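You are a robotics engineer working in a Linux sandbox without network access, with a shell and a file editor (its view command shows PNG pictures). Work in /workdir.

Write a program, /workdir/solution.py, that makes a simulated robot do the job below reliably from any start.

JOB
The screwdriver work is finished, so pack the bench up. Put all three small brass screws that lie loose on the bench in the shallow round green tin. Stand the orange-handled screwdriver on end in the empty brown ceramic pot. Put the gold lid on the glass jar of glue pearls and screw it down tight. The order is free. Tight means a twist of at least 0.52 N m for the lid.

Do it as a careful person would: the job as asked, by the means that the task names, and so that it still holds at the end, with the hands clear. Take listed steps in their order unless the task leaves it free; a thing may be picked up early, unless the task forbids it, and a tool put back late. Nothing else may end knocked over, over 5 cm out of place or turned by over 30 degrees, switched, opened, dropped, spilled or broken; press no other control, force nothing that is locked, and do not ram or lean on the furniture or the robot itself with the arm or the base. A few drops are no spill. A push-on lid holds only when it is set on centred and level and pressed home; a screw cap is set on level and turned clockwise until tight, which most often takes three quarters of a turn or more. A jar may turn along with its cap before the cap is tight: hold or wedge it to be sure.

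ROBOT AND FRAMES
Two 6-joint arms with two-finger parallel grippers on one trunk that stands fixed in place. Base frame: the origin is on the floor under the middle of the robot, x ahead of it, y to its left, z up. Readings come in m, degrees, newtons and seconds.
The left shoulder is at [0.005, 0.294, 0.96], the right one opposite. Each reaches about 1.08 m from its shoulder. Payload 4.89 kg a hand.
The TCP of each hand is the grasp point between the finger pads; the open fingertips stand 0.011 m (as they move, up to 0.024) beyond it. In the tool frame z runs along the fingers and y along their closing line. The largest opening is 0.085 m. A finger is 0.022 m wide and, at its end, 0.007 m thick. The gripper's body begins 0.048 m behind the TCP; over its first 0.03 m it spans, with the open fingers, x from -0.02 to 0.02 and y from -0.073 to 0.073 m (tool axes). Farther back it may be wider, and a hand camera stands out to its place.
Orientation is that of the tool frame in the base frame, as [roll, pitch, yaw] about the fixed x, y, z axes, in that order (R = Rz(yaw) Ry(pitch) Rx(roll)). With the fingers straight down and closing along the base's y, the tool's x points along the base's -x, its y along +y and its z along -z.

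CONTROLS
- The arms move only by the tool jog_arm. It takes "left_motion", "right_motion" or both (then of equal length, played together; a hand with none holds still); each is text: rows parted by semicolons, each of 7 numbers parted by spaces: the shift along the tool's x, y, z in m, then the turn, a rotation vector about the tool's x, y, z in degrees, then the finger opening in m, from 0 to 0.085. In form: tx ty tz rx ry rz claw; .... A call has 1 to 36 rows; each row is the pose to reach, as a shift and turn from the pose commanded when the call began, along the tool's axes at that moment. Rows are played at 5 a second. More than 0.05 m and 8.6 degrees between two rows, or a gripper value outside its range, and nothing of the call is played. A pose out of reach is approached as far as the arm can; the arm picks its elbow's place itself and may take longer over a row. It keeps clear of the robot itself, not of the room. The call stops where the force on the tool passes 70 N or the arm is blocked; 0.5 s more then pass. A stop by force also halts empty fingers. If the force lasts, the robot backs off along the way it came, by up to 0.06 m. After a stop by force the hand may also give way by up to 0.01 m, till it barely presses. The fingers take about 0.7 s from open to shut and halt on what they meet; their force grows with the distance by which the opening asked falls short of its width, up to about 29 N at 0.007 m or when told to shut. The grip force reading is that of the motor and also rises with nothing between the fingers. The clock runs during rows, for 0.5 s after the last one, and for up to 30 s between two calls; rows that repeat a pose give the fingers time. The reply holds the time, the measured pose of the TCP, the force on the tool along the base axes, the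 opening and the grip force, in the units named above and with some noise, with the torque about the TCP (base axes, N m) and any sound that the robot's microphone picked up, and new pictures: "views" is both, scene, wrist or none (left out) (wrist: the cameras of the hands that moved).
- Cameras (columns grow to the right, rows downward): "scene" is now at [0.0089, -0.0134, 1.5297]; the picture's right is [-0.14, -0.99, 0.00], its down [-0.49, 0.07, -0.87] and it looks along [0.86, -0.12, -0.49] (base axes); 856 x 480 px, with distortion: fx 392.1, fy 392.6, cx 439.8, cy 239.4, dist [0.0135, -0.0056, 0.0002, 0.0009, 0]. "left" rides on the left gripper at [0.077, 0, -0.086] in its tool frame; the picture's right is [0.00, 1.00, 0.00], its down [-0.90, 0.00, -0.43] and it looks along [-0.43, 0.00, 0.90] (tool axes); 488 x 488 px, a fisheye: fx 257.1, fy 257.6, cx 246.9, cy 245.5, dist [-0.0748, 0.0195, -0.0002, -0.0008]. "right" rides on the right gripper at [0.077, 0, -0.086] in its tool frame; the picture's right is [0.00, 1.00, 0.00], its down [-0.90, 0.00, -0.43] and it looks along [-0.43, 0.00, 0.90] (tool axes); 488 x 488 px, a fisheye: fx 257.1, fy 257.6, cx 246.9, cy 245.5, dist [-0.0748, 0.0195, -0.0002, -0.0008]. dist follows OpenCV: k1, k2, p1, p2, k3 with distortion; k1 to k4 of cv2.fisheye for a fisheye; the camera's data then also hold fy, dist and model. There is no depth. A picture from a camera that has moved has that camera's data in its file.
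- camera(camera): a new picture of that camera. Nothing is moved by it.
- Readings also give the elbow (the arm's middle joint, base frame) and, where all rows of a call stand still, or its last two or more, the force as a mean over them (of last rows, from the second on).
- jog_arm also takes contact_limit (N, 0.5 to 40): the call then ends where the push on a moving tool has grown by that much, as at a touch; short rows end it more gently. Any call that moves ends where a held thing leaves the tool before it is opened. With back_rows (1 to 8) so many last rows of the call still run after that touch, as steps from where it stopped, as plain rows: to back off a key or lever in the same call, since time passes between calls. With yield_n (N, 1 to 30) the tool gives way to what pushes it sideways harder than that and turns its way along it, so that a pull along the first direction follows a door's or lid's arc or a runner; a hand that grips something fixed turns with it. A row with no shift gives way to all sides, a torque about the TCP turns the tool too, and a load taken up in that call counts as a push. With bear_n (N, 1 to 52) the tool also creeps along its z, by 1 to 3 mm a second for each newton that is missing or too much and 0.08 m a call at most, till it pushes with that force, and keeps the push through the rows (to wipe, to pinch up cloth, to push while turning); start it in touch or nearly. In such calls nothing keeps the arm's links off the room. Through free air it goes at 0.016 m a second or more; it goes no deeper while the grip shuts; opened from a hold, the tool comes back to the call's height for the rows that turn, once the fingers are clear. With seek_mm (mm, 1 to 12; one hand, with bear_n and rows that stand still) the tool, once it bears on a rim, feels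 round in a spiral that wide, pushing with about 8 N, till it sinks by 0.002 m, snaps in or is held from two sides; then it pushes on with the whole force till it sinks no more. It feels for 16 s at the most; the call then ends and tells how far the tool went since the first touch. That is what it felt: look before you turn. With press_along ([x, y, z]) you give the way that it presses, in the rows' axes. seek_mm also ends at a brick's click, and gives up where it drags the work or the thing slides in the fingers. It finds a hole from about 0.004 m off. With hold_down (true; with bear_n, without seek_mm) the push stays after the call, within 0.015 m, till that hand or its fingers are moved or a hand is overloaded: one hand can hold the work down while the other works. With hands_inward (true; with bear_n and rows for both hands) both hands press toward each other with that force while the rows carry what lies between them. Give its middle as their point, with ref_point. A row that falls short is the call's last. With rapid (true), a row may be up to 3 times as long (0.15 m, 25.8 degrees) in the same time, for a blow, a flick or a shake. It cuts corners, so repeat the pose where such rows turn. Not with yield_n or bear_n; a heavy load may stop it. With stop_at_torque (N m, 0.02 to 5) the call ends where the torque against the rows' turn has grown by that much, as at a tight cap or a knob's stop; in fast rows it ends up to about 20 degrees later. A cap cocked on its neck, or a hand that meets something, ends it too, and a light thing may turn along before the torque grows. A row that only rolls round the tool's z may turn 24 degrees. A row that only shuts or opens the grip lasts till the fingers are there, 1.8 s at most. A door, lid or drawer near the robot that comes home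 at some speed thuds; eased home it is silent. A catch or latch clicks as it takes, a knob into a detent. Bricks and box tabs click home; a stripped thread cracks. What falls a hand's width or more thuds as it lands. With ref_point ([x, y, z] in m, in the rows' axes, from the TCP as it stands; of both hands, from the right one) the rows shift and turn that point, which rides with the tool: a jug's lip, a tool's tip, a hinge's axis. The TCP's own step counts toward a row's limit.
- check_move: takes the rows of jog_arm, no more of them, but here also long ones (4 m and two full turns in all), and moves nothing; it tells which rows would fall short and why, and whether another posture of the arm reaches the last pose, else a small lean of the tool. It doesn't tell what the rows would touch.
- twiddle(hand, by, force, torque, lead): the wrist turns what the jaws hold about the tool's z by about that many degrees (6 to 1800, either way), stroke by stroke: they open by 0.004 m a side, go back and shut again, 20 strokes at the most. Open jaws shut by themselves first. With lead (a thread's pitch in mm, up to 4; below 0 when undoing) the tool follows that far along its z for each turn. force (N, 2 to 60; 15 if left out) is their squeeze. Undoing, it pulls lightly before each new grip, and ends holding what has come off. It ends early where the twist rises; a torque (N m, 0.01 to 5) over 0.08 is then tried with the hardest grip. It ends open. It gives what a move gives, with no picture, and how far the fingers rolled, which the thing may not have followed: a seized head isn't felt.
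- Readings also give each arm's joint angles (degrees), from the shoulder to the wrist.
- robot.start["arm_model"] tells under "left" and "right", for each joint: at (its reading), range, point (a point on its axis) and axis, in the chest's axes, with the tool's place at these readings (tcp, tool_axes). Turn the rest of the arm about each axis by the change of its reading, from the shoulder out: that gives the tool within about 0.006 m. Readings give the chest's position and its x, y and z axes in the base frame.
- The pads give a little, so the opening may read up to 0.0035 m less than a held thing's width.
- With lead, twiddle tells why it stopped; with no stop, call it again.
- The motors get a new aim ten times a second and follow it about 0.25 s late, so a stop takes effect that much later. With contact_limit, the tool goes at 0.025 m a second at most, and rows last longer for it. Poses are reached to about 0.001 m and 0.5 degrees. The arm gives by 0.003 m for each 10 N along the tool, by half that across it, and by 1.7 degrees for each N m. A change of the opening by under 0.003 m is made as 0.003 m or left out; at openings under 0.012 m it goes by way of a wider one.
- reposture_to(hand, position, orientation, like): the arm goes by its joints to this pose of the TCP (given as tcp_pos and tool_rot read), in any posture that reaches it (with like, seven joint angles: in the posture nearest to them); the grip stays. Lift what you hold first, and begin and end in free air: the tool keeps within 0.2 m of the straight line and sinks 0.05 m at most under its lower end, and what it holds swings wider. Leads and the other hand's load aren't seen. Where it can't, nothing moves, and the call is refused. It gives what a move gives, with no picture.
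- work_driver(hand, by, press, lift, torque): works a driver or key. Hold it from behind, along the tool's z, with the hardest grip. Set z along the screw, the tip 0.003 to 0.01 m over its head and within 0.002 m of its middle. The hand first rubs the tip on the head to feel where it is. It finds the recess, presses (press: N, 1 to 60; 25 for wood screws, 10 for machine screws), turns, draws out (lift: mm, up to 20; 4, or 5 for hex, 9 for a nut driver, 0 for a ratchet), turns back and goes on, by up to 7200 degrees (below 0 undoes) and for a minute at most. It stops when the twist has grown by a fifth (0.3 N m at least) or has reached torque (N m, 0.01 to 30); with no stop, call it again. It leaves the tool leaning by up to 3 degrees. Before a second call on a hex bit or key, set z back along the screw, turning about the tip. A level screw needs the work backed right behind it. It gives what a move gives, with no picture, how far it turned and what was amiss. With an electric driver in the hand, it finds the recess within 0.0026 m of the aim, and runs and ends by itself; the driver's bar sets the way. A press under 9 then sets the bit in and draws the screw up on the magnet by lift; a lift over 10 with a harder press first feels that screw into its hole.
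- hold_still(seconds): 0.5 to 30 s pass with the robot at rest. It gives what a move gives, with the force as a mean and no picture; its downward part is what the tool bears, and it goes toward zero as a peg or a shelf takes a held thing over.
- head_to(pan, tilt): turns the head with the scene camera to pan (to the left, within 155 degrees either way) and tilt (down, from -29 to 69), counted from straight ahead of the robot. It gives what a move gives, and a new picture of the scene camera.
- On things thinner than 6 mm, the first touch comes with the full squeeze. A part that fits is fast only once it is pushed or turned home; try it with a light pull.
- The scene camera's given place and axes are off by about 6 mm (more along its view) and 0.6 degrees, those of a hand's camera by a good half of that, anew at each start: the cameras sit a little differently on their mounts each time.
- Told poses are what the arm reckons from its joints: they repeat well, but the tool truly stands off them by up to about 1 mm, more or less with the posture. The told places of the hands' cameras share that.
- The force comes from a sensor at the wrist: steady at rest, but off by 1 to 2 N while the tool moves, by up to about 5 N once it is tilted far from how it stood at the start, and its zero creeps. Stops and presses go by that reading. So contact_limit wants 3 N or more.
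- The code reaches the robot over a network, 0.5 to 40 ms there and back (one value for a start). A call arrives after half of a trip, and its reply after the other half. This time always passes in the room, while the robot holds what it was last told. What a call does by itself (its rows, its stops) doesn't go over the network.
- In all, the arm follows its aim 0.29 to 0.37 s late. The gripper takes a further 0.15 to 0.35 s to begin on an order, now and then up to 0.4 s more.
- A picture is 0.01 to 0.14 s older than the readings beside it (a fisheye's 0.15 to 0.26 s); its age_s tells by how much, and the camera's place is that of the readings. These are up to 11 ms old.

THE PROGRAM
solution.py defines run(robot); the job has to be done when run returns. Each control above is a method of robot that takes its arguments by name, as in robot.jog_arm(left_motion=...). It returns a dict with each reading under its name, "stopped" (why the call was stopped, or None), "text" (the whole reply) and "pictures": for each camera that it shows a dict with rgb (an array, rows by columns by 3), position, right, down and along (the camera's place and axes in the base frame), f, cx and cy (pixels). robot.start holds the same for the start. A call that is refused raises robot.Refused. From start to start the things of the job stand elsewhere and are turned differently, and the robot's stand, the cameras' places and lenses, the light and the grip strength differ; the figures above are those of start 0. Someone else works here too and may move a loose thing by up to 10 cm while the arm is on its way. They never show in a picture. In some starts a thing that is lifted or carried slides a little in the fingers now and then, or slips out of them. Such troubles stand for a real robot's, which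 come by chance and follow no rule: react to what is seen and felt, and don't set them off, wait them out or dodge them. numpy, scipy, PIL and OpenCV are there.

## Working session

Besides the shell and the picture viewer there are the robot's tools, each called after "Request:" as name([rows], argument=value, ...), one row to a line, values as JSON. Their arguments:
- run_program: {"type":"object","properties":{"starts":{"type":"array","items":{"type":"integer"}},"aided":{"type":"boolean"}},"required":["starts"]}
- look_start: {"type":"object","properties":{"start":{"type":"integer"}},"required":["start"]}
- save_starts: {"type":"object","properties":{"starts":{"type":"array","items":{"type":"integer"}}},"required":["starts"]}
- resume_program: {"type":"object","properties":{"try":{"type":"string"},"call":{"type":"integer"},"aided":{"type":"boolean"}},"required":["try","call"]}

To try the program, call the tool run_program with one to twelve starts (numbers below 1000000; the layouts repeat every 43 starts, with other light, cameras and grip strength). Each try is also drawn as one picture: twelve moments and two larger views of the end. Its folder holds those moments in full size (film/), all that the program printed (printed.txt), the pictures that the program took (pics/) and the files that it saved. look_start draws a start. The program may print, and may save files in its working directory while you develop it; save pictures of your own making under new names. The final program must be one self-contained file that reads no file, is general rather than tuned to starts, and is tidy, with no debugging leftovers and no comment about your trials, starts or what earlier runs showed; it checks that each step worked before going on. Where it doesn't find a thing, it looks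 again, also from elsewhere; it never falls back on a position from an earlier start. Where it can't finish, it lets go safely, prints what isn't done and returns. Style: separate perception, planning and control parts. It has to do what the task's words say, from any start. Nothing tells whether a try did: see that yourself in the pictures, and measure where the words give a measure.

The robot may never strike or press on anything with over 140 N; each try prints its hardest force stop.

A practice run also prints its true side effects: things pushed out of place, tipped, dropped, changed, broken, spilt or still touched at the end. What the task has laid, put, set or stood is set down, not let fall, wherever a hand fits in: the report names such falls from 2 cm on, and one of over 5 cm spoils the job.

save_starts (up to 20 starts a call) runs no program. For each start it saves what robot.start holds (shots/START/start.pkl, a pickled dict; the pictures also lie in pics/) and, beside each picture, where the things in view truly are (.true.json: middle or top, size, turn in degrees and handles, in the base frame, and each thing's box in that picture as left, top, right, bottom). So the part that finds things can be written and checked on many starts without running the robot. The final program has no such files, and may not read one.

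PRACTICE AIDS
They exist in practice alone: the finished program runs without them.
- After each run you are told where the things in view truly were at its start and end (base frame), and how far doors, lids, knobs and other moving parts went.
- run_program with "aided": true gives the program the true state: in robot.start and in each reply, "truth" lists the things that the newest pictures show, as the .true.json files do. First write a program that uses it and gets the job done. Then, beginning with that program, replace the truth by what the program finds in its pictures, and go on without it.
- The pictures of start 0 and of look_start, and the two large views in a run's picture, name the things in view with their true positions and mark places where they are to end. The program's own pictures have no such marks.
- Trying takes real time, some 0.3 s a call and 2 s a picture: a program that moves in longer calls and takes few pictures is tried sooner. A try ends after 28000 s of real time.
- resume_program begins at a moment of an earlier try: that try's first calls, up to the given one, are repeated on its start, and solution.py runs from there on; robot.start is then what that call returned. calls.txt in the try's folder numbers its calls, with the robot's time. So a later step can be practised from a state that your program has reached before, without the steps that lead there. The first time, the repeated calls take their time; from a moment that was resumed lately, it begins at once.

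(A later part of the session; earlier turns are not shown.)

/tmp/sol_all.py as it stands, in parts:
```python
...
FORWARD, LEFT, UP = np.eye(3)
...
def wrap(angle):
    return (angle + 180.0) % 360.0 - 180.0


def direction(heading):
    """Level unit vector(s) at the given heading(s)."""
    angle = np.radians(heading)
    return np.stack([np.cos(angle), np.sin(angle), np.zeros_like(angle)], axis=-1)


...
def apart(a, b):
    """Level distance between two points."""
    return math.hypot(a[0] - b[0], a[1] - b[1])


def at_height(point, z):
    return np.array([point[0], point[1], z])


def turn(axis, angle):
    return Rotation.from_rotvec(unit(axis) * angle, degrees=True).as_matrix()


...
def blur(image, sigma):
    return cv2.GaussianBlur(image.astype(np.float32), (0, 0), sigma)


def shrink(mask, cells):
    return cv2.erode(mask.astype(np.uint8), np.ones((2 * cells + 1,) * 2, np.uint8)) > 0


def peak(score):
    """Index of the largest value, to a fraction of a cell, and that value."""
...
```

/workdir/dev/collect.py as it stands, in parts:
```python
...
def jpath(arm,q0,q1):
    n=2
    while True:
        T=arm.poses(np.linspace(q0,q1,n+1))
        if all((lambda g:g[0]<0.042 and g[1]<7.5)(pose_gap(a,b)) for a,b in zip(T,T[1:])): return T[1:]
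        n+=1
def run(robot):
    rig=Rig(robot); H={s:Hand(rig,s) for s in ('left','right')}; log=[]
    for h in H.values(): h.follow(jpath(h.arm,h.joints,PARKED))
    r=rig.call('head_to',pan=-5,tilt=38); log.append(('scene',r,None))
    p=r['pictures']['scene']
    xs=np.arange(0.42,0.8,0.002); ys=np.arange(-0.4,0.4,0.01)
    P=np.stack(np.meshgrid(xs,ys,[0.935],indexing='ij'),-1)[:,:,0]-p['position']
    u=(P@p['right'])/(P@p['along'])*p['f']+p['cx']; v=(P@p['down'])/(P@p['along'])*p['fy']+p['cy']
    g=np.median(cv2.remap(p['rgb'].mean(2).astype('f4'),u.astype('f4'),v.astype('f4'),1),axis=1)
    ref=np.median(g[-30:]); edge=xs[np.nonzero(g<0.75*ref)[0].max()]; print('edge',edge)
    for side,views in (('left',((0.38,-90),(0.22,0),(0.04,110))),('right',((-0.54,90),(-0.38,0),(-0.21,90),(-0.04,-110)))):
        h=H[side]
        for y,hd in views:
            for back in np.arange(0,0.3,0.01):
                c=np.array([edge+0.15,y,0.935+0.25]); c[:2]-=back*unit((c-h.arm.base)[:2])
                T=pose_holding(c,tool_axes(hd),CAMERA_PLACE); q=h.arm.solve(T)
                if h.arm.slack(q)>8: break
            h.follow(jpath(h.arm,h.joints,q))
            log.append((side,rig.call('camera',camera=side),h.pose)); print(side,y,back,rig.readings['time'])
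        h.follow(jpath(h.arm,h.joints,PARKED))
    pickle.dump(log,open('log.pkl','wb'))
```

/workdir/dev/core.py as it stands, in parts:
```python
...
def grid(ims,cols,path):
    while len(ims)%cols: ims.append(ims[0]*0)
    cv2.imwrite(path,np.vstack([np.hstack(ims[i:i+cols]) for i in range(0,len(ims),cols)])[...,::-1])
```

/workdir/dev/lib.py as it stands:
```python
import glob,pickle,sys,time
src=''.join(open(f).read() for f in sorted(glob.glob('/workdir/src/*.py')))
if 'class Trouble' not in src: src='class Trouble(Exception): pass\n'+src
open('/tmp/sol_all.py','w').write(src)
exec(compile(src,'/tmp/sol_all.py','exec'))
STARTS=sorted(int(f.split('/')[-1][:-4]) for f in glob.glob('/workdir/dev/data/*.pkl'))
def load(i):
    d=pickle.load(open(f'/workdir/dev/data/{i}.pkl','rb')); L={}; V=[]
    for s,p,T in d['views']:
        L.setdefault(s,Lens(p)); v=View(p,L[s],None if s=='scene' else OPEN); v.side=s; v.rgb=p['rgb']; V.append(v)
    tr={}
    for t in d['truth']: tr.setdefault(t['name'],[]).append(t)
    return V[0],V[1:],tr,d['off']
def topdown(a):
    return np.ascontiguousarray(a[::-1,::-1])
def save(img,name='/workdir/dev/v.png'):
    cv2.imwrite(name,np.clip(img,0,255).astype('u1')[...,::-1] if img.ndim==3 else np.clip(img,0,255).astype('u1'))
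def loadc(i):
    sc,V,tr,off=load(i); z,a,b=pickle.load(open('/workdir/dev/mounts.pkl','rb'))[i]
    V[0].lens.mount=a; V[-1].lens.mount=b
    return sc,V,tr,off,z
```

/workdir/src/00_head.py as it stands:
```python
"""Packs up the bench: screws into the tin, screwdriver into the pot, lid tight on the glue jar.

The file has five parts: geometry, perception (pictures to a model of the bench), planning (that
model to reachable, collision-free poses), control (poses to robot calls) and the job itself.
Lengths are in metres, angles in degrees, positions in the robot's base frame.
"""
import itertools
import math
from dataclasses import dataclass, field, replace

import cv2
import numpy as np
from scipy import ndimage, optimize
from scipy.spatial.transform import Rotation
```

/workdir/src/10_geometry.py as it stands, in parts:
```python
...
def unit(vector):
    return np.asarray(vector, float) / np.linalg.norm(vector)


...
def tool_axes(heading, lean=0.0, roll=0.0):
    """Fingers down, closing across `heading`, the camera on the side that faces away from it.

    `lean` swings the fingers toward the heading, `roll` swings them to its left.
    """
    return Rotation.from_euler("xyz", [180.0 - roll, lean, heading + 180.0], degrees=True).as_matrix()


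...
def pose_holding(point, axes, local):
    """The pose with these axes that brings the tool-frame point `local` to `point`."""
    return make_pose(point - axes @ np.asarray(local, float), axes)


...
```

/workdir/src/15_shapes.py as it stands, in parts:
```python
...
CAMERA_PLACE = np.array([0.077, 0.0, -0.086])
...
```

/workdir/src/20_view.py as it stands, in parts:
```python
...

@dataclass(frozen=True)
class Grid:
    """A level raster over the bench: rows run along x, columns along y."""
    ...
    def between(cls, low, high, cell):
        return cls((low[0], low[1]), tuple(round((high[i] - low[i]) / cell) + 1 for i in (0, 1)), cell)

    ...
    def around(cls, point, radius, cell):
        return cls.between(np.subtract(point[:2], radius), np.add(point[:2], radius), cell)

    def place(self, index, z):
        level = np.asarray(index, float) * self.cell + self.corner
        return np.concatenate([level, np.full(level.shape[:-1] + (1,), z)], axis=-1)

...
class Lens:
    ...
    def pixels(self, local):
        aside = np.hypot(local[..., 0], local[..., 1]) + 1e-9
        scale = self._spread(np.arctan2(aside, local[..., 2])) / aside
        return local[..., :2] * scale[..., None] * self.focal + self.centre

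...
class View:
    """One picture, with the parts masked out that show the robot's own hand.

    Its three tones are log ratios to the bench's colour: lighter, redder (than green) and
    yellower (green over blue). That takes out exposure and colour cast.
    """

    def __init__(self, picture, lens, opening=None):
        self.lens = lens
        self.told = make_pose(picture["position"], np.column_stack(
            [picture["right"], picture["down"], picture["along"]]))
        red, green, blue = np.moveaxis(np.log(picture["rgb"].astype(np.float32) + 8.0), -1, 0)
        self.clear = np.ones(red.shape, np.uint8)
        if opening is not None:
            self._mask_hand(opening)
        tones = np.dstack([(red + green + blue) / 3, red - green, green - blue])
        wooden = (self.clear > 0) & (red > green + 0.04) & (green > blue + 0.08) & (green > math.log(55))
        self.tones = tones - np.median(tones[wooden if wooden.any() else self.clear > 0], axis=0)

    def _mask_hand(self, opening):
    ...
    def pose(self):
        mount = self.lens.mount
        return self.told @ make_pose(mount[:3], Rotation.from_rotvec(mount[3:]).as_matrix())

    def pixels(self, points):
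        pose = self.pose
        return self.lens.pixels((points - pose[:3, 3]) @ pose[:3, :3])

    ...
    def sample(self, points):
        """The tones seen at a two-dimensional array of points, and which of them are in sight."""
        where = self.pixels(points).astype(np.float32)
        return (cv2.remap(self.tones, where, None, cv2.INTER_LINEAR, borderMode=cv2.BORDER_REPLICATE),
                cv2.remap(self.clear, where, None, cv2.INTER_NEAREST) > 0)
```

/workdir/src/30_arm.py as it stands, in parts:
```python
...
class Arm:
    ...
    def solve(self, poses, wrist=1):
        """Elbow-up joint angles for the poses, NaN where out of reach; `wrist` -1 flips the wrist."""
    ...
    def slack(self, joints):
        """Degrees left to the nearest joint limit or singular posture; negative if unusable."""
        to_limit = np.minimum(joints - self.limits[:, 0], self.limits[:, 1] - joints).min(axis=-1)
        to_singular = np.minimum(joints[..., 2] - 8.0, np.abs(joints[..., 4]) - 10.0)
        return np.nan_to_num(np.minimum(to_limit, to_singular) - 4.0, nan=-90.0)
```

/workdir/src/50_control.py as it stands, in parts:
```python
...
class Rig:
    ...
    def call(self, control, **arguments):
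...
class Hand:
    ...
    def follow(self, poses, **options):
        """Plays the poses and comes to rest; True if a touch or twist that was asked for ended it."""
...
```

```bash
cd /workdir && python3 - <<'EOF'
s=open('src/20_view.py').read()
s=s.replace('''    Its three tones are log ratios to the bench's colour: lighter, redder (than green) and
    yellower (green over blue). That takes out exposure and colour cast.
''','''    Three of its tones are log ratios to the bench's colour, which takes out exposure and colour
    cast: lighter, redder (red over green) and yellower (green over blue). The fourth marks glare.
''')
s=s.replace('''        self.tones = tones - np.median(tones[wooden if wooden.any() else self.clear > 0], axis=0)
''','''        tones -= np.median(tones[wooden if wooden.any() else self.clear > 0], axis=0)
        self.tones = np.dstack([tones, ramp(np.minimum(red, green), math.log(235), math.log(252))])
''')
s=s.replace('''@dataclass(frozen=True)
class Grid:''','''def ramp(values, low, high):
    return np.clip((values - low) / (high - low), 0.0, 1.0).astype(np.float32)


@dataclass(frozen=True)
class Grid:''')
open('src/20_view.py','w').write(s)
EOF
cat > src/22_round.py <<'EOF'


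def green_cue(tones, cell):
    return ramp(-tones[..., 1], 0.16, 0.3)


def gold_cue(tones, cell):
    return np.maximum(ramp(tones[..., 2], 0.04, 0.22) * ramp(-tones[..., 1], -0.14, -0.06), tones[..., 3])


def hollow_cue(tones, cell):
    """Brown and in deep shade, with the shade's edge brought out."""
    light = tones[..., 0]
    shade = (ramp(-light, 0.3, 0.9) + ramp(blur(light, 0.003 / cell) - light, -0.12, 0.12)) / 2
    return shade * ramp(-np.abs(blur(tones[..., 1], 0.002 / cell)), -0.2, -0.1)


@dataclass(frozen=True)
class Round:
    """A round thing: its size, and the rings of a cue that mark it at some height.

    Each band is (inner radius, outer radius, weight).
    """
    name: str
    radius: float
    height: float
    marked_at: float
    cue: object
    bands: tuple

    def kernel(self, cell):
        half = math.ceil(max(outer for _, outer, _ in self.bands) / cell) + 1
        radius = np.hypot(*np.mgrid[-half:half + 1, -half:half + 1]) * cell
        rings = [ramp(radius, inner - cell / 2, inner + cell / 2) * ramp(-radius, -outer - cell / 2, -outer + cell / 2)
                 for inner, outer, _ in self.bands]
        return sum(ring / ring.sum() * weight for ring, (*_, weight) in zip(rings, self.bands))


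TIN = Round("tin", 0.044, 0.02, 0.02, green_cue,
            ((0.0, 0.038, 0.3), (0.038, 0.044, 0.7), (0.044, 0.050, -0.7), (0.050, 0.06, -0.3)))
POT = Round("pot", 0.03, 0.085, 0.085, hollow_cue,
            ((0.0, 0.023, 0.4), (0.023, 0.026, 0.9), (0.026, 0.029, -1.3)))
JAR = Round("jar", 0.034, 0.108, 0.092, gold_cue,
            ((0.021, 0.0255, -0.7), (0.0258, 0.0288, 1.4), (0.029, 0.034, -0.7)))
LID = Round("lid", 0.029, 0.015, 0.013, gold_cue,
            ((0.0, 0.025, 0.4), (0.025, 0.0285, 0.6), (0.0285, 0.032, -0.6), (0.032, 0.04, -0.4)))


def vote(views, grid, z, cue, kernel):
    """The kernel's response to the cue at height z, averaged over the views; steep ones count most."""
    points = grid.points(z)
    total, weights = np.zeros(grid.shape), np.full(grid.shape, 0.01)
    support = np.abs(kernel) / np.abs(kernel).sum()
    for view in views:
        tones, seen = view.sample(points)
        marks = np.where(seen, cue(tones, grid.cell), 0.0).astype(np.float32)
        sight = view.pose[:3, 3] - points
        weight = (ramp(cv2.filter2D(seen.astype(np.float32), -1, support), 0.6, 1.0) ** 2
                  * (sight[..., 2] / np.linalg.norm(sight, axis=-1)) ** 4)
        total += weight * cv2.filter2D(marks, -1, kernel)
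        weights += weight
    return total / weights


def find_round(views, kind, area, level):
    """Where the round thing stands on the level, and how well it fits there (1 is a full fit)."""
    z = level + kind.marked_at
    index, _ = peak(vote(views, area, z, kind.cue, kind.kernel(area.cell)))
    close = Grid.around(area.place(index, z), 0.07, 0.0005)
    score = vote(views, close, z, kind.cue, kind.kernel(close.cell))
    middle = np.linalg.norm(close.points(z) - area.place(index, z), axis=-1) < 0.008
    index, fit = peak(np.where(middle, score, -1.0))
    return close.place(index, level), fit
EOF
cat > /tmp/t.py <<'EOF'
exec(open('/workdir/dev/lib.py').read())
np.set_printoptions(precision=1,suppress=True,linewidth=200)
for i in STARTS:
    sc,V,tr,off,z=loadc(i); G=Grid.between((0.56+off[0],-0.75),(1.15+off[0],0.6),0.002); out=[]; t=time.time()
    for k,n in ((TIN,'green tin'),(POT,'brush jar'),(JAR,'jar of glue pearls'),(LID,'lid')):
        c=np.array(tr[n][0]['centre']); p,fit=find_round(V,k,G,z)
        s=vote(V,G,z+k.marked_at,k.cue,k.kernel(G.cell)); s[np.linalg.norm(G.points(0)[...,:2]-c[:2],axis=-1)<0.02]=-1
        j,f2=peak(s); q=G.place(j,0)
        out.append('%s %4.1f %4.1f f%.2f/%.2f(%.2f,%.2f)'%(k.name,*((p-c)[:2]*1e3),fit,f2,q[0]-off[0],q[1]-off[1]))
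    print('%2d'%i,' '.join(out))
print(time.time()-t)
EOF
python3 /tmp/t.py
```

```text
 0 tin -0.3 -0.5 f0.89/0.23(0.74,-0.49) pot -0.0 -1.0 f0.92/0.25(0.65,-0.33) jar  1.2 -0.6 f0.60/0.13(0.61,0.23) lid  0.0 -0.7 f0.54/0.16(0.82,0.04)
 1 tin  1.4  0.1 f0.81/0.24(0.70,-0.30) pot  0.9  0.3 f0.99/0.28(0.56,0.28) jar -0.2  1.1 f0.68/0.21(0.72,-0.33) lid -0.7  0.7 f0.78/0.19(0.96,-0.49)
 2 tin  0.3  0.7 f0.87/0.23(1.07,0.19) pot -0.8  0.6 f0.93/0.31(0.56,0.33) jar -0.7  0.1 f0.82/0.19(0.56,-0.35) lid -1.0  0.1 f0.71/0.17(0.75,0.25)
 3 tin -0.2 -0.9 f0.85/0.25(1.07,0.14) pot  1.0  0.5 f0.98/0.29(0.66,-0.09) jar  3.2  1.5 f0.77/0.19(0.91,-0.55) lid  1.0  1.9 f0.70/0.23(0.96,-0.59)
 4 tin -0.9  0.9 f0.79/0.27(1.08,0.19) pot -1.5 -0.1 f0.91/0.30(0.56,0.32) jar -1.0 -1.3 f0.96/0.20(0.93,-0.45) lid -0.6 -0.7 f0.68/0.22(0.96,-0.45)
 5 tin -1.0 -0.9 f0.90/0.23(0.76,-0.45) pot -0.1 -1.8 f1.04/0.30(0.56,0.33) jar  0.7 -1.3 f0.81/0.22(0.93,-0.53) lid  1.7 -0.5 f0.72/0.22(0.96,-0.50)
 7 tin -1.3 -1.3 f0.89/0.24(0.83,-0.46) pot -1.2 -1.7 f0.98/0.29(0.66,-0.48) jar  1.0 -0.2 f0.92/0.18(0.56,0.34) lid  1.3  2.0 f0.68/0.19(0.79,0.25)
 8 tin -0.2  0.9 f0.91/0.23(1.09,0.14) pot -0.5  0.4 f1.05/0.28(0.66,-0.53) jar -1.6  0.5 f0.79/0.22(0.95,-0.47) lid -1.8 -0.8 f0.65/0.28(1.09,-0.59)
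10 tin  1.0  0.7 f0.83/0.24(0.77,-0.42) pot  0.3  2.0 f0.94/0.29(0.56,0.27) jar -0.8 -0.6 f0.75/0.17(0.56,-0.40) lid -1.0  0.2 f0.74/0.17(0.96,-0.57)
11 tin -0.0  0.3 f0.85/0.22(0.81,-0.37) pot -0.9 -0.6 f0.94/0.28(0.66,-0.53) jar -0.5 -2.4 f0.50/0.23(0.95,-0.49) lid -1.5 -0.8 f0.61/0.24(1.07,-0.58)
12 tin -0.9 -0.8 f0.86/0.24(1.11,0.14) pot  0.2 -0.6 f0.95/0.26(0.76,0.15) jar  0.6  1.2 f0.47/0.12(0.61,-0.40) lid  0.4  0.2 f0.69/0.18(0.79,0.26)
14 tin  0.1 -0.2 f0.80/0.24(1.08,0.19) pot -0.5  0.4 f0.98/0.28(0.56,0.33) jar -1.4  0.8 f0.61/0.14(0.56,0.33) lid -1.8  1.5 f0.70/0.18(0.75,0.25)
15 tin  0.1 -0.8 f0.87/0.27(1.11,0.13) pot  0.2 -0.6 f1.01/0.32(0.56,-0.52) jar  1.7 -0.1 f0.79/0.16(0.98,-0.55) lid  1.9 -1.0 f0.72/0.19(0.98,-0.53)
16 tin -0.0 -2.5 f0.89/0.25(0.84,-0.36) pot  0.7 -0.5 f0.94/0.35(0.66,0.22) jar  0.7  0.2 f0.73/0.18(0.81,-0.32) lid  0.9 -0.0 f0.66/0.18(0.79,0.25)
17 tin  0.6  0.2 f0.87/0.26(1.08,0.15) pot -0.1  0.4 f0.93/0.29(0.56,0.28) jar -1.8  0.5 f0.84/0.20(0.98,-0.41) lid -1.5  0.9 f0.77/0.22(0.96,-0.56)
18 tin -0.8 -0.4 f0.82/0.23(0.82,-0.50) pot -0.1 -1.6 f0.91/0.28(0.56,0.33) jar  2.0 -0.1 f0.84/0.19(0.95,-0.53) lid  3.3  1.4 f0.71/0.23(0.96,-0.60)
20 tin -0.5 -1.4 f0.85/0.24(0.81,-0.19) pot  0.5 -0.4 f0.95/0.30(0.66,-0.14) jar  2.0  0.9 f0.61/0.13(0.87,0.17) lid  1.4 -1.1 f0.42/0.14(0.85,0.10)
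21 tin -1.0 -1.2 f0.82/0.24(0.80,-0.38) pot -0.6 -1.1 f0.99/0.31(0.66,0.26) jar  2.2  0.5 f0.73/0.20(0.97,-0.52) lid  1.1  0.4 f0.71/0.24(0.96,-0.46)
22 tin -1.5 -1.1 f0.82/0.24(0.77,-0.42) pot -0.5 -1.4 f0.98/0.28(0.56,0.27) jar  0.1 -0.7 f0.67/0.19(0.93,-0.49) lid -0.6 -0.5 f0.67/0.21(0.96,-0.49)
23 tin -0.5  1.0 f0.85/0.24(0.85,-0.40) pot -2.5 -0.7 f0.87/0.29(0.62,0.23) jar -44.3 29.1 f0.17/0.17(0.64,0.29) lid -2.1 -1.1 f0.73/0.24(0.68,0.27)
25 tin  0.1 -2.2 f0.85/0.25(0.81,-0.22) pot  0.6  0.0 f0.99/0.28(0.56,0.27) jar  1.5  1.1 f0.82/0.18(0.56,-0.40) lid  0.7 -0.1 f0.76/0.18(0.79,0.25)
27 tin -0.7  0.6 f0.88/0.24(0.67,-0.31) pot -0.9 -0.1 f1.06/0.30(0.56,0.28) jar -0.5 -0.7 f0.95/0.22(0.70,-0.35) lid -0.6 -1.1 f0.79/0.22(0.96,-0.49)
28 tin  2.7 -0.4 f0.82/0.25(0.72,-0.31) pot  1.3 -0.5 f0.98/0.29(0.69,-0.01) jar  0.0 -0.8 f0.75/0.29(0.73,-0.34) lid -0.4  0.2 f0.75/0.22(0.70,-0.00)
29 tin -0.8 -0.8 f0.85/0.23(0.80,-0.41) pot -0.1 -1.4 f0.94/0.26(0.65,0.29) jar  2.9 -2.4 f0.34/0.23(0.67,0.21) lid  0.4 -1.6 f0.78/0.37(0.61,0.19)
8.994723320007324
```

```bash
cd /workdir && cat > /tmp/t.py <<'EOF'
exec(open('/workdir/dev/lib.py').read())
def rgbat(v,P):
    w=v.pixels(P).astype('f4'); return cv2.remap(v.rgb,w,None,cv2.INTER_CUBIC), cv2.remap(v.clear,w,None,0)>0
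A=[];B=[]
for i in STARTS:
    sc,V,tr,off,z=loadc(i)
    d=tr['cross screwdriver'][0]; u=direction(d['yaw']); n=np.cross(UP,u); c=np.array(d['centre'])
    a,b=np.meshgrid(np.arange(-0.12,0.12,0.00075),np.arange(-0.03,0.03,0.00075)); P=c+a[...,None]*u+b[...,None]*n
    o=sorted(V,key=lambda v:apart(v.pose[:3,3],c-0.04*u)+(1-rgbat(v,P)[1].mean()))
    im=rgbat(o[0],P)[0]
    for k in range(0,21,2): x=int((0.018+k*0.01)/0.00075); im[:4,x]=255
    A.append(im)
    for s in tr['spare capstan']:
        u=direction(s['yaw']); n=np.cross(UP,u); c=at_height(s['centre'],0.94)
        a,b=np.meshgrid(np.arange(-0.02,0.02,0.0005),np.arange(-0.01,0.01,0.0005)); P=c+a[...,None]*u+b[...,None]*n
        o=sorted(V,key=lambda v:apart(v.pose[:3,3],c)+(1-rgbat(v,P)[1].mean()))
        B.append(np.vstack([rgbat(v,P)[0] for v in o[:2]]))
A=np.vstack([np.hstack(A[k*5:k*5+5]) for k in range(2)])
B=np.vstack([np.hstack(B[k*20:k*20+20]) for k in range(3)])
save(np.vstack([A,B]))
EOF
python3 /tmp/t.py
```

```text
(no output)
```

View /workdir/dev/v.png

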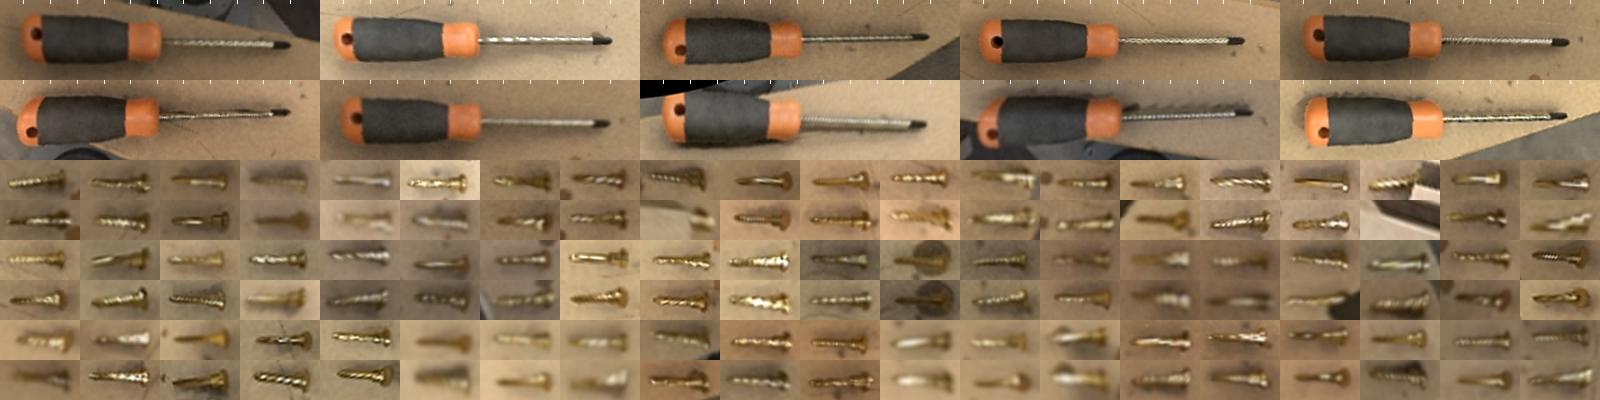

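```bash
cd /workdir && python3 - <<'EOF'
s=open('src/22_round.py').read()
a=s.index('def vote('); b=s.index('def find_round')
s=s[:a]+'''def trust(view, points):
    """How much a view counts at these points: most where it looks steeply and from near by."""
    sight = view.pose[:3, 3] - points
    distance = np.linalg.norm(sight, axis=-1)
    return (sight[..., 2] / distance) ** 3 * (0.25 / distance) ** 2


def vote(views, grid, z, cue, kernel):
    """The kernel's response to the cue at height z, averaged over the views."""
    points = grid.points(z)
    total, weights = np.zeros(grid.shape), np.full(grid.shape, 0.01)
    support = np.abs(kernel) / np.abs(kernel).sum()
    for view in views:
        tones, seen = view.sample(points)
        weight = trust(view, points) * ramp(cv2.filter2D(seen.astype(np.float32), -1, support), 0.6, 1.0) ** 2
        total += weight * cv2.filter2D(cue(tones, grid.cell) * seen, -1, kernel)
        weights += weight
    return total / weights


'''+s[b:]
open('src/22_round.py','w').write(s)
EOF
cat > src/23_long.py <<'EOF'


def orange_cue(tones, cell):
    return ramp(tones[..., 1], 0.1, 0.22)


def rubber_cue(tones, cell):
    return ramp(-tones[..., 2], 0.06, 0.14) * ramp(-tones[..., 0], 0.1, 0.35)


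def speck_cue(tones, cell):
    """Whatever stands out from the surface around it in shade or hue."""
    coarse = cv2.resize(tones, None, fx=cell / 0.005, fy=cell / 0.005, interpolation=cv2.INTER_AREA)
    around = cv2.resize(cv2.medianBlur(coarse, 5), tones.shape[1::-1])
    light, _, yellow, _ = np.moveaxis(tones - around, -1, 0)
    return ramp(np.hypot(light / 0.4, yellow / 0.17), 0.25, 1.0)


@dataclass(frozen=True)
class Long:
    """A long thing lying flat: its size, and the patches of cues that mark it along its axis.

    Each patch is (start, end, half width, weight), measured from the thing's middle.
    """
    name: str
    length: float
    marked_at: float
    patches: dict

    def kernel(self, cue, heading, cell):
        half = math.ceil(max(math.hypot(max(-a, b), w) for a, b, w, _ in self.patches[cue]) / cell) + 1
        offsets = np.moveaxis(np.mgrid[-half:half + 1, -half:half + 1], 0, -1) * cell
        along, across = offsets @ direction(heading)[:2], offsets @ direction(heading + 90.0)[:2]
        kernel = np.zeros(along.shape, np.float32)
        for start, end, width, weight in self.patches[cue]:
            inside = np.minimum(np.minimum(along - start, end - along), width - np.abs(across))
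            patch = ramp(inside, -cell / 2, cell / 2)
            kernel += weight * patch / patch.sum()
        return kernel


DRIVER = Long("screwdriver", 0.204, 0.017, {
    orange_cue: ((-0.102, -0.086, 0.014, 0.3), (-0.023, 0.001, 0.0125, 0.45),
                 (-0.084, -0.026, 0.02, -0.3), (0.003, 0.02, 0.016, -0.2)),
    rubber_cue: ((-0.085, -0.024, 0.014, 0.25),),
    speck_cue: ((0.005, 0.1, 0.003, 0.5), (0.005, 0.1, 0.012, -0.5))})
SCREW = Long("screw", 0.029, 0.004, {
    speck_cue: ((-0.0135, 0.009, 0.0022, 1.15), (0.0085, 0.0135, 0.0048, 0.35),
                (-0.02, 0.02, 0.0075, -1.0), (-0.025, 0.025, 0.003, -0.5))})


def merge(views, grid, z, cues):
    """Each cue at height z, averaged over the views."""
    points = grid.points(z)
    totals, weights = np.zeros((len(cues),) + grid.shape, np.float32), np.full(grid.shape, 0.01, np.float32)
    for view in views:
        tones, seen = view.sample(points)
        weight = trust(view, points) * shrink(seen, 2)
        totals += [weight * cue(tones, grid.cell) for cue in cues]
        weights += weight
    return totals / weights


def fit_long(views, kind, grid, level, headings):
    """For each cell, the best fit of the long thing with its middle there, and the heading of that fit."""
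    marks = merge(views, grid, level + kind.marked_at, list(kind.patches))
    best, best_heading = np.full(grid.shape, -1.0), np.zeros(grid.shape)
    for heading in headings:
        fit = sum(cv2.filter2D(mark, -1, kind.kernel(cue, heading, grid.cell), borderType=cv2.BORDER_CONSTANT)
                  for cue, mark in zip(kind.patches, marks))
        best_heading[fit > best] = heading
        best = np.maximum(best, fit)
    return best, best_heading


def find_long(views, kind, area, level, count=1):
    """The best places for the long thing, each as (middle, heading, fit)."""
    fits, headings = fit_long(views, kind, area, level, np.arange(0.0, 360.0, 10.0))
    points, found = area.points(level), []
    for _ in range(count):
        top = np.unravel_index(np.argmax(fits), area.shape)
        close = Grid.around(points[top], kind.length / 2 + 0.03, area.cell / 2)
        fine, fine_headings = fit_long(views, kind, close, level, headings[top] + np.arange(-9.0, 9.1, 1.5))
        fine[np.linalg.norm(close.points(level) - points[top], axis=-1) > 5 * area.cell] = -1.0
        index, fit = peak(fine)
        found.append((close.place(index, level), fine_headings[tuple(np.round(index).astype(int))], fit))
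        offsets = (points - found[-1][0]) @ turn(UP, found[-1][1])
        fits[(np.abs(offsets[..., 0]) < 0.8 * kind.length) & (np.abs(offsets[..., 1]) < 0.008)] = -1.0
    return found
EOF
cat > /tmp/t.py <<'EOF'
exec(open('/workdir/dev/lib.py').read())
np.set_printoptions(precision=1,suppress=True,linewidth=200)
for i in STARTS:
    sc,V,tr,off,z=loadc(i); lo,hi=(0.56+off[0],-0.75),(1.15+off[0],0.6); t=time.time()
    d=tr['cross screwdriver'][0]; f=find_long(V,DRIVER,Grid.between(lo,hi,0.002),z,2)
    e=(f[0][0]-d['centre'])@turn(UP,d['yaw'])*1e3
    out=['drv %4.1f %4.1f %4.1f f%.2f/%.2f |'%(e[0],e[1],wrap(f[0][1]-d['yaw']),f[0][2],f[1][2])]
    for p,h,fit in find_long(V,SCREW,Grid.between(lo,hi,0.001),z,5):
        s=min(tr['spare capstan'],key=lambda s:apart(s['centre'],p))
        out.append('%.2f[%.1f,%d]'%(fit,apart(s['centre'],p)*1e3,wrap(h-s['yaw'])) if apart(s['centre'],p)<0.01 else '%.2f X(%.2f,%.2f)'%(fit,p[0]-off[0],p[1]-off[1]))
    print('%2d'%i,' '.join(out))
print(time.time()-t)
EOF
python3 /tmp/t.py
```

```text
 0 drv -0.8  2.8  2.0 f0.96/0.95 | 0.70[0.7,0] 0.66[1.0,1] 0.58[0.9,-5] 0.56 X(0.91,0.41) 0.57 X(0.91,-0.60)
 1 drv -1.2  0.8  1.0 f0.95/0.95 | 0.73[0.3,2] 0.59 X(1.06,-0.57) 0.59 X(0.91,0.54) 0.57 X(0.60,-0.45) 0.59 X(0.91,0.42)
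 2 drv -0.7 -1.4 -2.5 f1.01/0.94 | 0.70[2.5,0] 0.48 X(1.05,-0.51) 0.64 X(1.06,-0.58) 0.59 X(0.74,0.64) 0.59[0.7,3]
 3 drv -2.8  1.9  1.0 f0.98/0.97 | 0.74[0.3,0] 0.68[1.3,1] 0.65[1.7,1] 0.59 X(0.93,-0.53) 0.55 X(0.58,0.20)
 4 drv -0.8  0.7  1.5 f1.02/0.94 | 0.56 X(1.05,-0.58) 0.57 X(0.69,0.63) 0.58 X(0.91,0.54) 0.57 X(0.91,0.42) 0.52 X(0.58,0.25)
 5 drv -2.6 -2.9 -2.0 f0.98/0.78 | 0.71[1.0,-5] 0.58 X(0.91,-0.28) 0.56 X(0.58,-0.40) 0.60 X(0.91,-0.60) 0.57 X(0.91,0.54)
 7 drv -1.2  2.0  1.5 f1.02/0.97 | 0.70[1.2,-1] 0.65[0.8,-2] 0.64[0.6,2] 0.59 X(0.92,0.54) 0.55 X(0.60,-0.14)
 8 drv -0.7  1.2  2.0 f0.95/0.76 | 0.72[0.6,-4] 0.53 X(1.06,-0.57) 0.67[1.2,0] 0.62[0.1,-3] 0.62 X(0.91,0.54)
10 drv -0.4 -2.9 -2.5 f0.96/0.72 | 0.55 X(1.06,-0.57) 0.61[2.0,0] 0.52 X(0.60,0.18) 0.58[2.7,-1] 0.55 X(0.60,-0.45)
11 drv -0.2 -1.5 -2.5 f0.95/0.76 | 0.77[1.1,0] 0.70[1.4,3] 0.66[1.4,0] 0.58 X(0.61,-0.45) 0.60 X(0.91,0.53)
12 drv -0.7 -2.8 -3.5 f1.00/1.01 | 0.63[1.5,-9] 0.59 X(0.91,0.54) 0.55[1.5,-3] 0.57 X(0.83,-0.39) 0.58 X(0.92,0.41)
14 drv -4.2  0.9  1.0 f0.98/0.98 | 0.67[2.2,4] 0.65 X(1.06,-0.58) 0.54 X(1.06,-0.51) 0.59 X(0.91,0.54) 0.59[2.1,-1]
15 drv -1.0 -3.1 -2.5 f1.00/1.00 | 0.66[2.6,2] 0.56 X(1.06,-0.58) 0.62[1.7,0] 0.60 X(0.91,0.54) 0.57 X(0.87,-0.42)
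16 drv  0.3  1.6  1.5 f1.01/1.02 | 0.73[1.4,2] 0.66[2.5,-5] 0.63 X(0.60,-0.50) 0.59 X(0.90,0.23) 0.45 X(0.57,0.19)
17 drv -2.6  1.2  1.5 f1.01/0.75 | 0.75[1.6,1] 0.74[1.2,-1] 0.71[3.1,0] 0.50 X(1.06,-0.57) 0.57 X(0.72,-0.08)
18 drv -2.5  3.6  2.5 f0.89/0.87 | 0.74[1.7,0] 0.60 X(1.06,-0.58) 0.59 X(0.92,0.54) 0.61 X(0.69,0.64) 0.62[2.5,0]
20 drv -2.0  2.2  2.5 f0.99/0.99 | 0.69[1.0,0] 0.54 X(0.62,-0.22) 0.58[2.0,-4] 0.55 X(1.13,-0.19) 0.57 X(0.90,0.23)
21 drv -1.5 -1.2 -1.5 f1.00/1.00 | 0.63 X(0.61,-0.45) 0.59 X(0.90,0.23) 0.57 X(1.06,-0.58) 0.58[1.3,1] 0.56 X(0.62,-0.19)
22 drv  1.2  0.4  2.0 f0.99/1.00 | 0.70[1.5,2] 0.58 X(1.05,-0.58) 0.59 X(0.91,0.54) 0.64 X(0.60,-0.45) 0.56[1.2,-2]
23 drv -1.3 -2.2 -3.0 f1.00/1.00 | 0.69[0.8,-1] 0.49 X(1.06,-0.57) 0.61[2.8,3] 0.59 X(0.62,0.32) 0.58 X(0.91,0.54)
25 drv -1.5  1.6  1.0 f0.97/0.73 | 0.71[0.6,0] 0.70[0.4,3] 0.54 X(1.06,-0.58) 0.59 X(0.91,0.54) 0.57[2.2,0]
27 drv  0.6  0.9  1.5 f1.00/1.00 | 0.74[1.7,0] 0.66[1.2,0] 0.64[1.2,3] 0.50 X(0.63,-0.69) 0.58 X(0.91,0.54)
28 drv -1.6  4.1  3.5 f1.02/1.02 | 0.69[1.6,2] 0.71[0.7,0] 0.59 X(0.91,0.54) 0.59 X(0.91,0.41) 0.56 X(1.13,-0.18)
29 drv  0.1  2.1  1.5 f1.03/0.96 | 0.56 X(1.06,-0.58) 0.59[0.5,0] 0.59[1.7,0] 0.60[1.0,-1] 0.62 X(0.91,0.53)
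18.143215656280518
```

```bash
cd /workdir && python3 - <<'EOF'
s=open('src/23_long.py').read()
s=s.replace('''@dataclass(frozen=True)
class Long:''','''def brass_cue(tones, cell):
    return speck_cue(tones, cell) * ramp(blur(tones[..., 2], 0.001 / cell) + tones[..., 3], -0.04, 0.08)


def clutter_cue(tones, cell):
    """Whatever is not plain bench top."""
    light, red, yellow, _ = np.moveaxis(tones, -1, 0)
    return np.maximum.reduce([speck_cue(tones, cell), ramp(np.hypot(red, yellow), 0.08, 0.16), ramp(-light, 0.6, 1.0)])


@dataclass(frozen=True)
class Long:''')
s=s.replace('Each patch is (start, end, half width, weight), measured from the thing\'s middle.','Each patch is (start, end, inner half width, outer half width, weight), from the thing\'s middle.')
s=s.replace('for a, b, w, _ in','for a, b, _, w, _ in')
s=s.replace('''        along, across = offsets @ direction(heading)[:2], offsets @ direction(heading + 90.0)[:2]
''','''        along, across = offsets @ direction(heading)[:2], np.abs(offsets @ direction(heading + 90.0)[:2])
''')
s=s.replace('''        for start, end, width, weight in self.patches[cue]:
            inside = np.minimum(np.minimum(along - start, end - along), width - np.abs(across))
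''','''        for start, end, inner, outer, weight in self.patches[cue]:
            inside = np.minimum.reduce([along - start, end - along, across - (inner or -cell), outer - across])
''')
a=s.index('DRIVER = '); b=s.index('def merge')
s=s[:a]+'''DRIVER = Long("screwdriver", 0.204, 0.017, {
    orange_cue: ((-0.102, -0.086, 0, 0.014, 0.3), (-0.023, 0.001, 0, 0.0125, 0.45),
                 (-0.084, -0.026, 0, 0.02, -0.3), (0.003, 0.02, 0, 0.016, -0.2)),
    rubber_cue: ((-0.085, -0.024, 0, 0.014, 0.25),),
    speck_cue: ((0.005, 0.1, 0, 0.003, 0.3), (0.005, 0.1, 0.004, 0.012, -0.3))})
SCREW = Long("screw", 0.029, 0.004, {
    brass_cue: ((-0.0135, 0.009, 0, 0.0022, 0.75), (0.0085, 0.0135, 0, 0.0048, 0.25)),
    clutter_cue: ((-0.016, 0.016, 0.0055, 0.009, -0.6), (-0.023, -0.017, 0, 0.005, -0.3),
                  (0.017, 0.023, 0, 0.005, -0.3))})


'''+s[b:]
open('src/23_long.py','w').write(s)
s=open('/tmp/t.py').read()
s=s.replace("""    d=tr['cross screwdriver'][0]; f=find_long(V,DRIVER,Grid.between(lo,hi,0.002),z,2)
    e=(f[0][0]-d['centre'])@turn(UP,d['yaw'])*1e3
    out=['drv %4.1f %4.1f %4.1f f%.2f/%.2f |'%(e[0],e[1],wrap(f[0][1]-d['yaw']),f[0][2],f[1][2])]
""","    out=[]\n")
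open('/tmp/t.py','w').write(s)
EOF
python3 /tmp/t.py
```

```text
 0 0.78[0.7,1] 0.73[1.2,3] 0.66 X(0.89,-0.27) 0.65[1.0,-6] 0.54 X(0.91,-0.60)
 1 0.83[0.3,2] 0.47 X(0.89,-0.27) 0.45[1.3,-2] 0.42[3.7,-6] 0.41 X(0.81,0.32)
 2 0.76[2.7,2] 0.59 X(0.74,0.64) 0.55[2.5,9] 0.53 X(0.91,-0.59) 0.51 X(0.79,0.65)
 3 0.83[1.1,0] 0.76[1.3,1] 0.75[1.7,1] 0.53 X(0.92,-0.59) 0.46 X(0.92,-0.28)
 4 0.51 X(0.69,0.63) 0.49[2.9,2] 0.47 X(0.89,-0.26) 0.42 X(0.94,0.16) 0.48 X(0.79,0.64)
 5 0.81[1.1,-4] 0.61[0.8,2] 0.55 X(0.91,-0.60) 0.53 X(0.91,-0.28) 0.49 X(0.89,-0.27)
 7 0.73[1.2,-1] 0.72[0.6,1] 0.64[0.3,-5] 0.51 X(0.91,-0.60) 0.48 X(0.89,-0.27)
 8 0.83[0.6,-4] 0.69[1.3,0] 0.67[0.2,-2] 0.48 X(0.89,-0.27) 0.46[9.9,-67]
10 0.60[2.5,-1] 0.59[2.3,1] 0.44 X(0.89,-0.26) 0.41 X(0.92,-0.59) 0.38 X(0.85,0.18)
11 0.85[1.2,0] 0.78[0.8,3] 0.74[1.4,0] 0.63 X(0.74,-0.02) 0.50 X(0.91,-0.28)
12 0.69[1.6,-8] 0.59[0.7,1] 0.58[1.3,-3] 0.47 X(0.89,-0.27) 0.42 X(0.81,0.32)
14 0.70[2.2,4] 0.61[2.0,-1] 0.48[2.6,168] 0.43 X(0.88,-0.27) 0.37 X(0.94,0.15)
15 0.73[2.6,4] 0.65[1.7,-1] 0.47 X(0.89,-0.27) 0.41 X(0.88,-0.26) 0.39 X(0.81,0.32)
16 0.84[1.4,2] 0.76[2.4,2] 0.54 X(0.92,-0.60) 0.47 X(0.89,-0.27) 0.41 X(0.92,-0.50)
17 0.84[1.7,1] 0.82[3.3,0] 0.76[0.9,-1] 0.51 X(0.92,-0.59) 0.48 X(0.89,-0.27)
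18 0.82[1.6,0] 0.67[2.4,0] 0.60 X(0.70,0.64) 0.50 X(0.75,0.65) 0.54[1.1,2]
20 0.77[1.3,0] 0.63[2.0,-4] 0.50[1.6,-3] 0.51 X(0.91,-0.60) 0.48 X(0.89,-0.26)
21 0.63[1.3,1] 0.51 X(1.06,-0.61) 0.47 X(0.89,-0.27) 0.44[1.6,-14] 0.43 X(0.91,-0.59)
22 0.73[1.6,0] 0.55[0.9,-2] 0.47 X(0.89,-0.27) 0.47 X(0.91,-0.60) 0.43 X(0.91,-0.28)
23 0.77[1.0,0] 0.66[2.5,1] 0.61[2.3,0] 0.47 X(0.89,-0.27) 0.45 X(0.92,-0.59)
25 0.80[0.4,3] 0.79[0.7,0] 0.56[2.1,2] 0.46 X(0.89,-0.27) 0.43 X(0.92,-0.60)
27 0.81[1.5,0] 0.76[1.1,0] 0.66[1.3,4] 0.51 X(0.91,-0.59) 0.48 X(0.89,-0.27)
28 0.74[1.5,0] 0.75[0.8,0] 0.61[2.5,-2] 0.48 X(0.89,-0.27) 0.42 X(0.88,-0.26)
29 0.63[2.1,0] 0.57[0.9,0] 0.49[0.5,0] 0.46 X(0.89,-0.27) 0.44 X(0.98,0.23)
15.29991364479065
```

```bash
cd /workdir && cat > /tmp/t2.py <<'EOF'
exec(open('/workdir/dev/lib.py').read())
def rgbat(v,P):
    w=v.pixels(P).astype('f4'); return cv2.remap(v.rgb,w,None,cv2.INTER_CUBIC), cv2.remap(v.clear,w,None,0)>0
cols=[]
def col(V,c,z,txt):
    G=Grid.around(c,0.03,0.0006); P=G.points(z+0.004)
    o=sorted(V,key=lambda v:-(trust(v,P)*rgbat(v,P)[1]).mean())
    m=merge(V,G,z+0.004,[brass_cue,clutter_cue])
    im=np.vstack([topdown(rgbat(v,P)[0]) for v in o[:2]]+[topdown(np.dstack([m[0],m[0],m[1]])*255).astype('u1')]); cv2.putText(im,txt,(2,10),0,0.35,(0,255,255)); cols.append(im)
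for i in STARTS:
    sc,V,tr,off,z=loadc(i)
    for s in tr['spare capstan']:
        f=find_long(V,SCREW,Grid.around(s['centre'],0.03,0.001),z)[0]
        if f[2]<0.53: col(V,s['centre'],z,'%d %.2f'%(i,f[2]))
for i,c in ((0,(0.89,-0.27)),(0,(0.91,-0.6)),(2,(0.74,0.64)),(11,(0.74,-0.02)),(5,(0.91,-0.28)),(1,(0.81,0.32)),(4,(0.94,0.16))):
    sc,V,tr,off,z=loadc(i); col(V,np.array(c)+off,z,'X%d'%i)
n=(len(cols)+1)//2; cols+=[cols[0]*0]*(2*n-len(cols))
save(np.vstack([np.hstack(cols[:n]),np.hstack(cols[n:])]))
EOF
python3 /tmp/t2.py
```

```text
(no output)
```

View /workdir/dev/v.png

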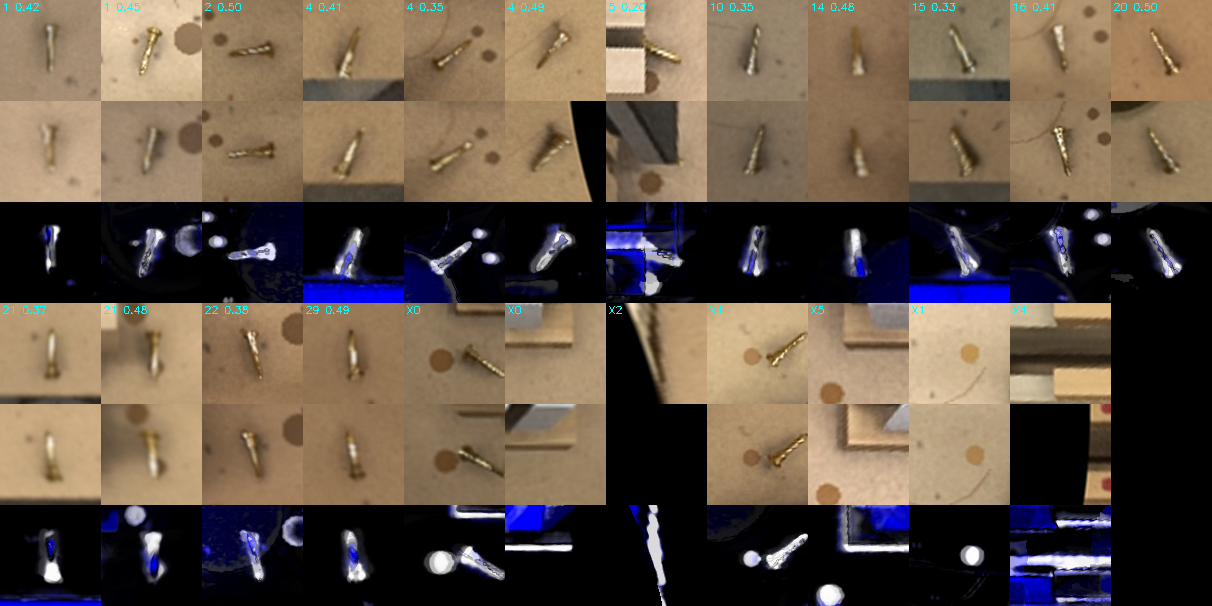

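```bash
cd /workdir && python3 - <<'EOF'
s=open('dev/collect.py').read()
a=s.index("    for side,views in"); b=s.index("            log.append((side,rig.call('camera'")
s=s[:a]+'''    for side,views in (('left',((0.08,0.37,-30),(0.25,0.27,-110),(0.08,0.15,20),(0.25,0.04,110))),('right',((0.08,-0.52,30),(0.25,-0.43,110),(0.08,-0.30,-20),(0.25,-0.20,-110),(0.08,-0.07,30)))):
        h=H[side]
        for dx,y,hd in views:
            for back in np.arange(0,0.3,0.01):
                c=np.array([edge+dx,y,0.935+0.27]); c[:2]-=back*unit((c-h.arm.base)[:2])
                T=pose_holding(c,tool_axes(hd),CAMERA_PLACE); q=h.arm.solve(T)
                if h.arm.slack(q)>8: break
            h.follow(jpath(h.arm,h.joints,q))
'''+s[b:].replace("; print(side,y,back,rig.readings['time'])","; back and print(side,y,back,end='; ')").replace("print('edge',edge)","")
open('dev/collect2.py','w').write(s)
EOF
(cat src/00_head.py; echo "class Trouble(Exception): pass"; cat src/10_geometry.py src/15_shapes.py src/30_arm.py src/50_control.py dev/collect2.py) > solution.py; python3 -c "import solution"; ls runs/012_start28
```

```text
calls.txt
film
film.png
log.pkl
pics
printed.txt
solution.py
```

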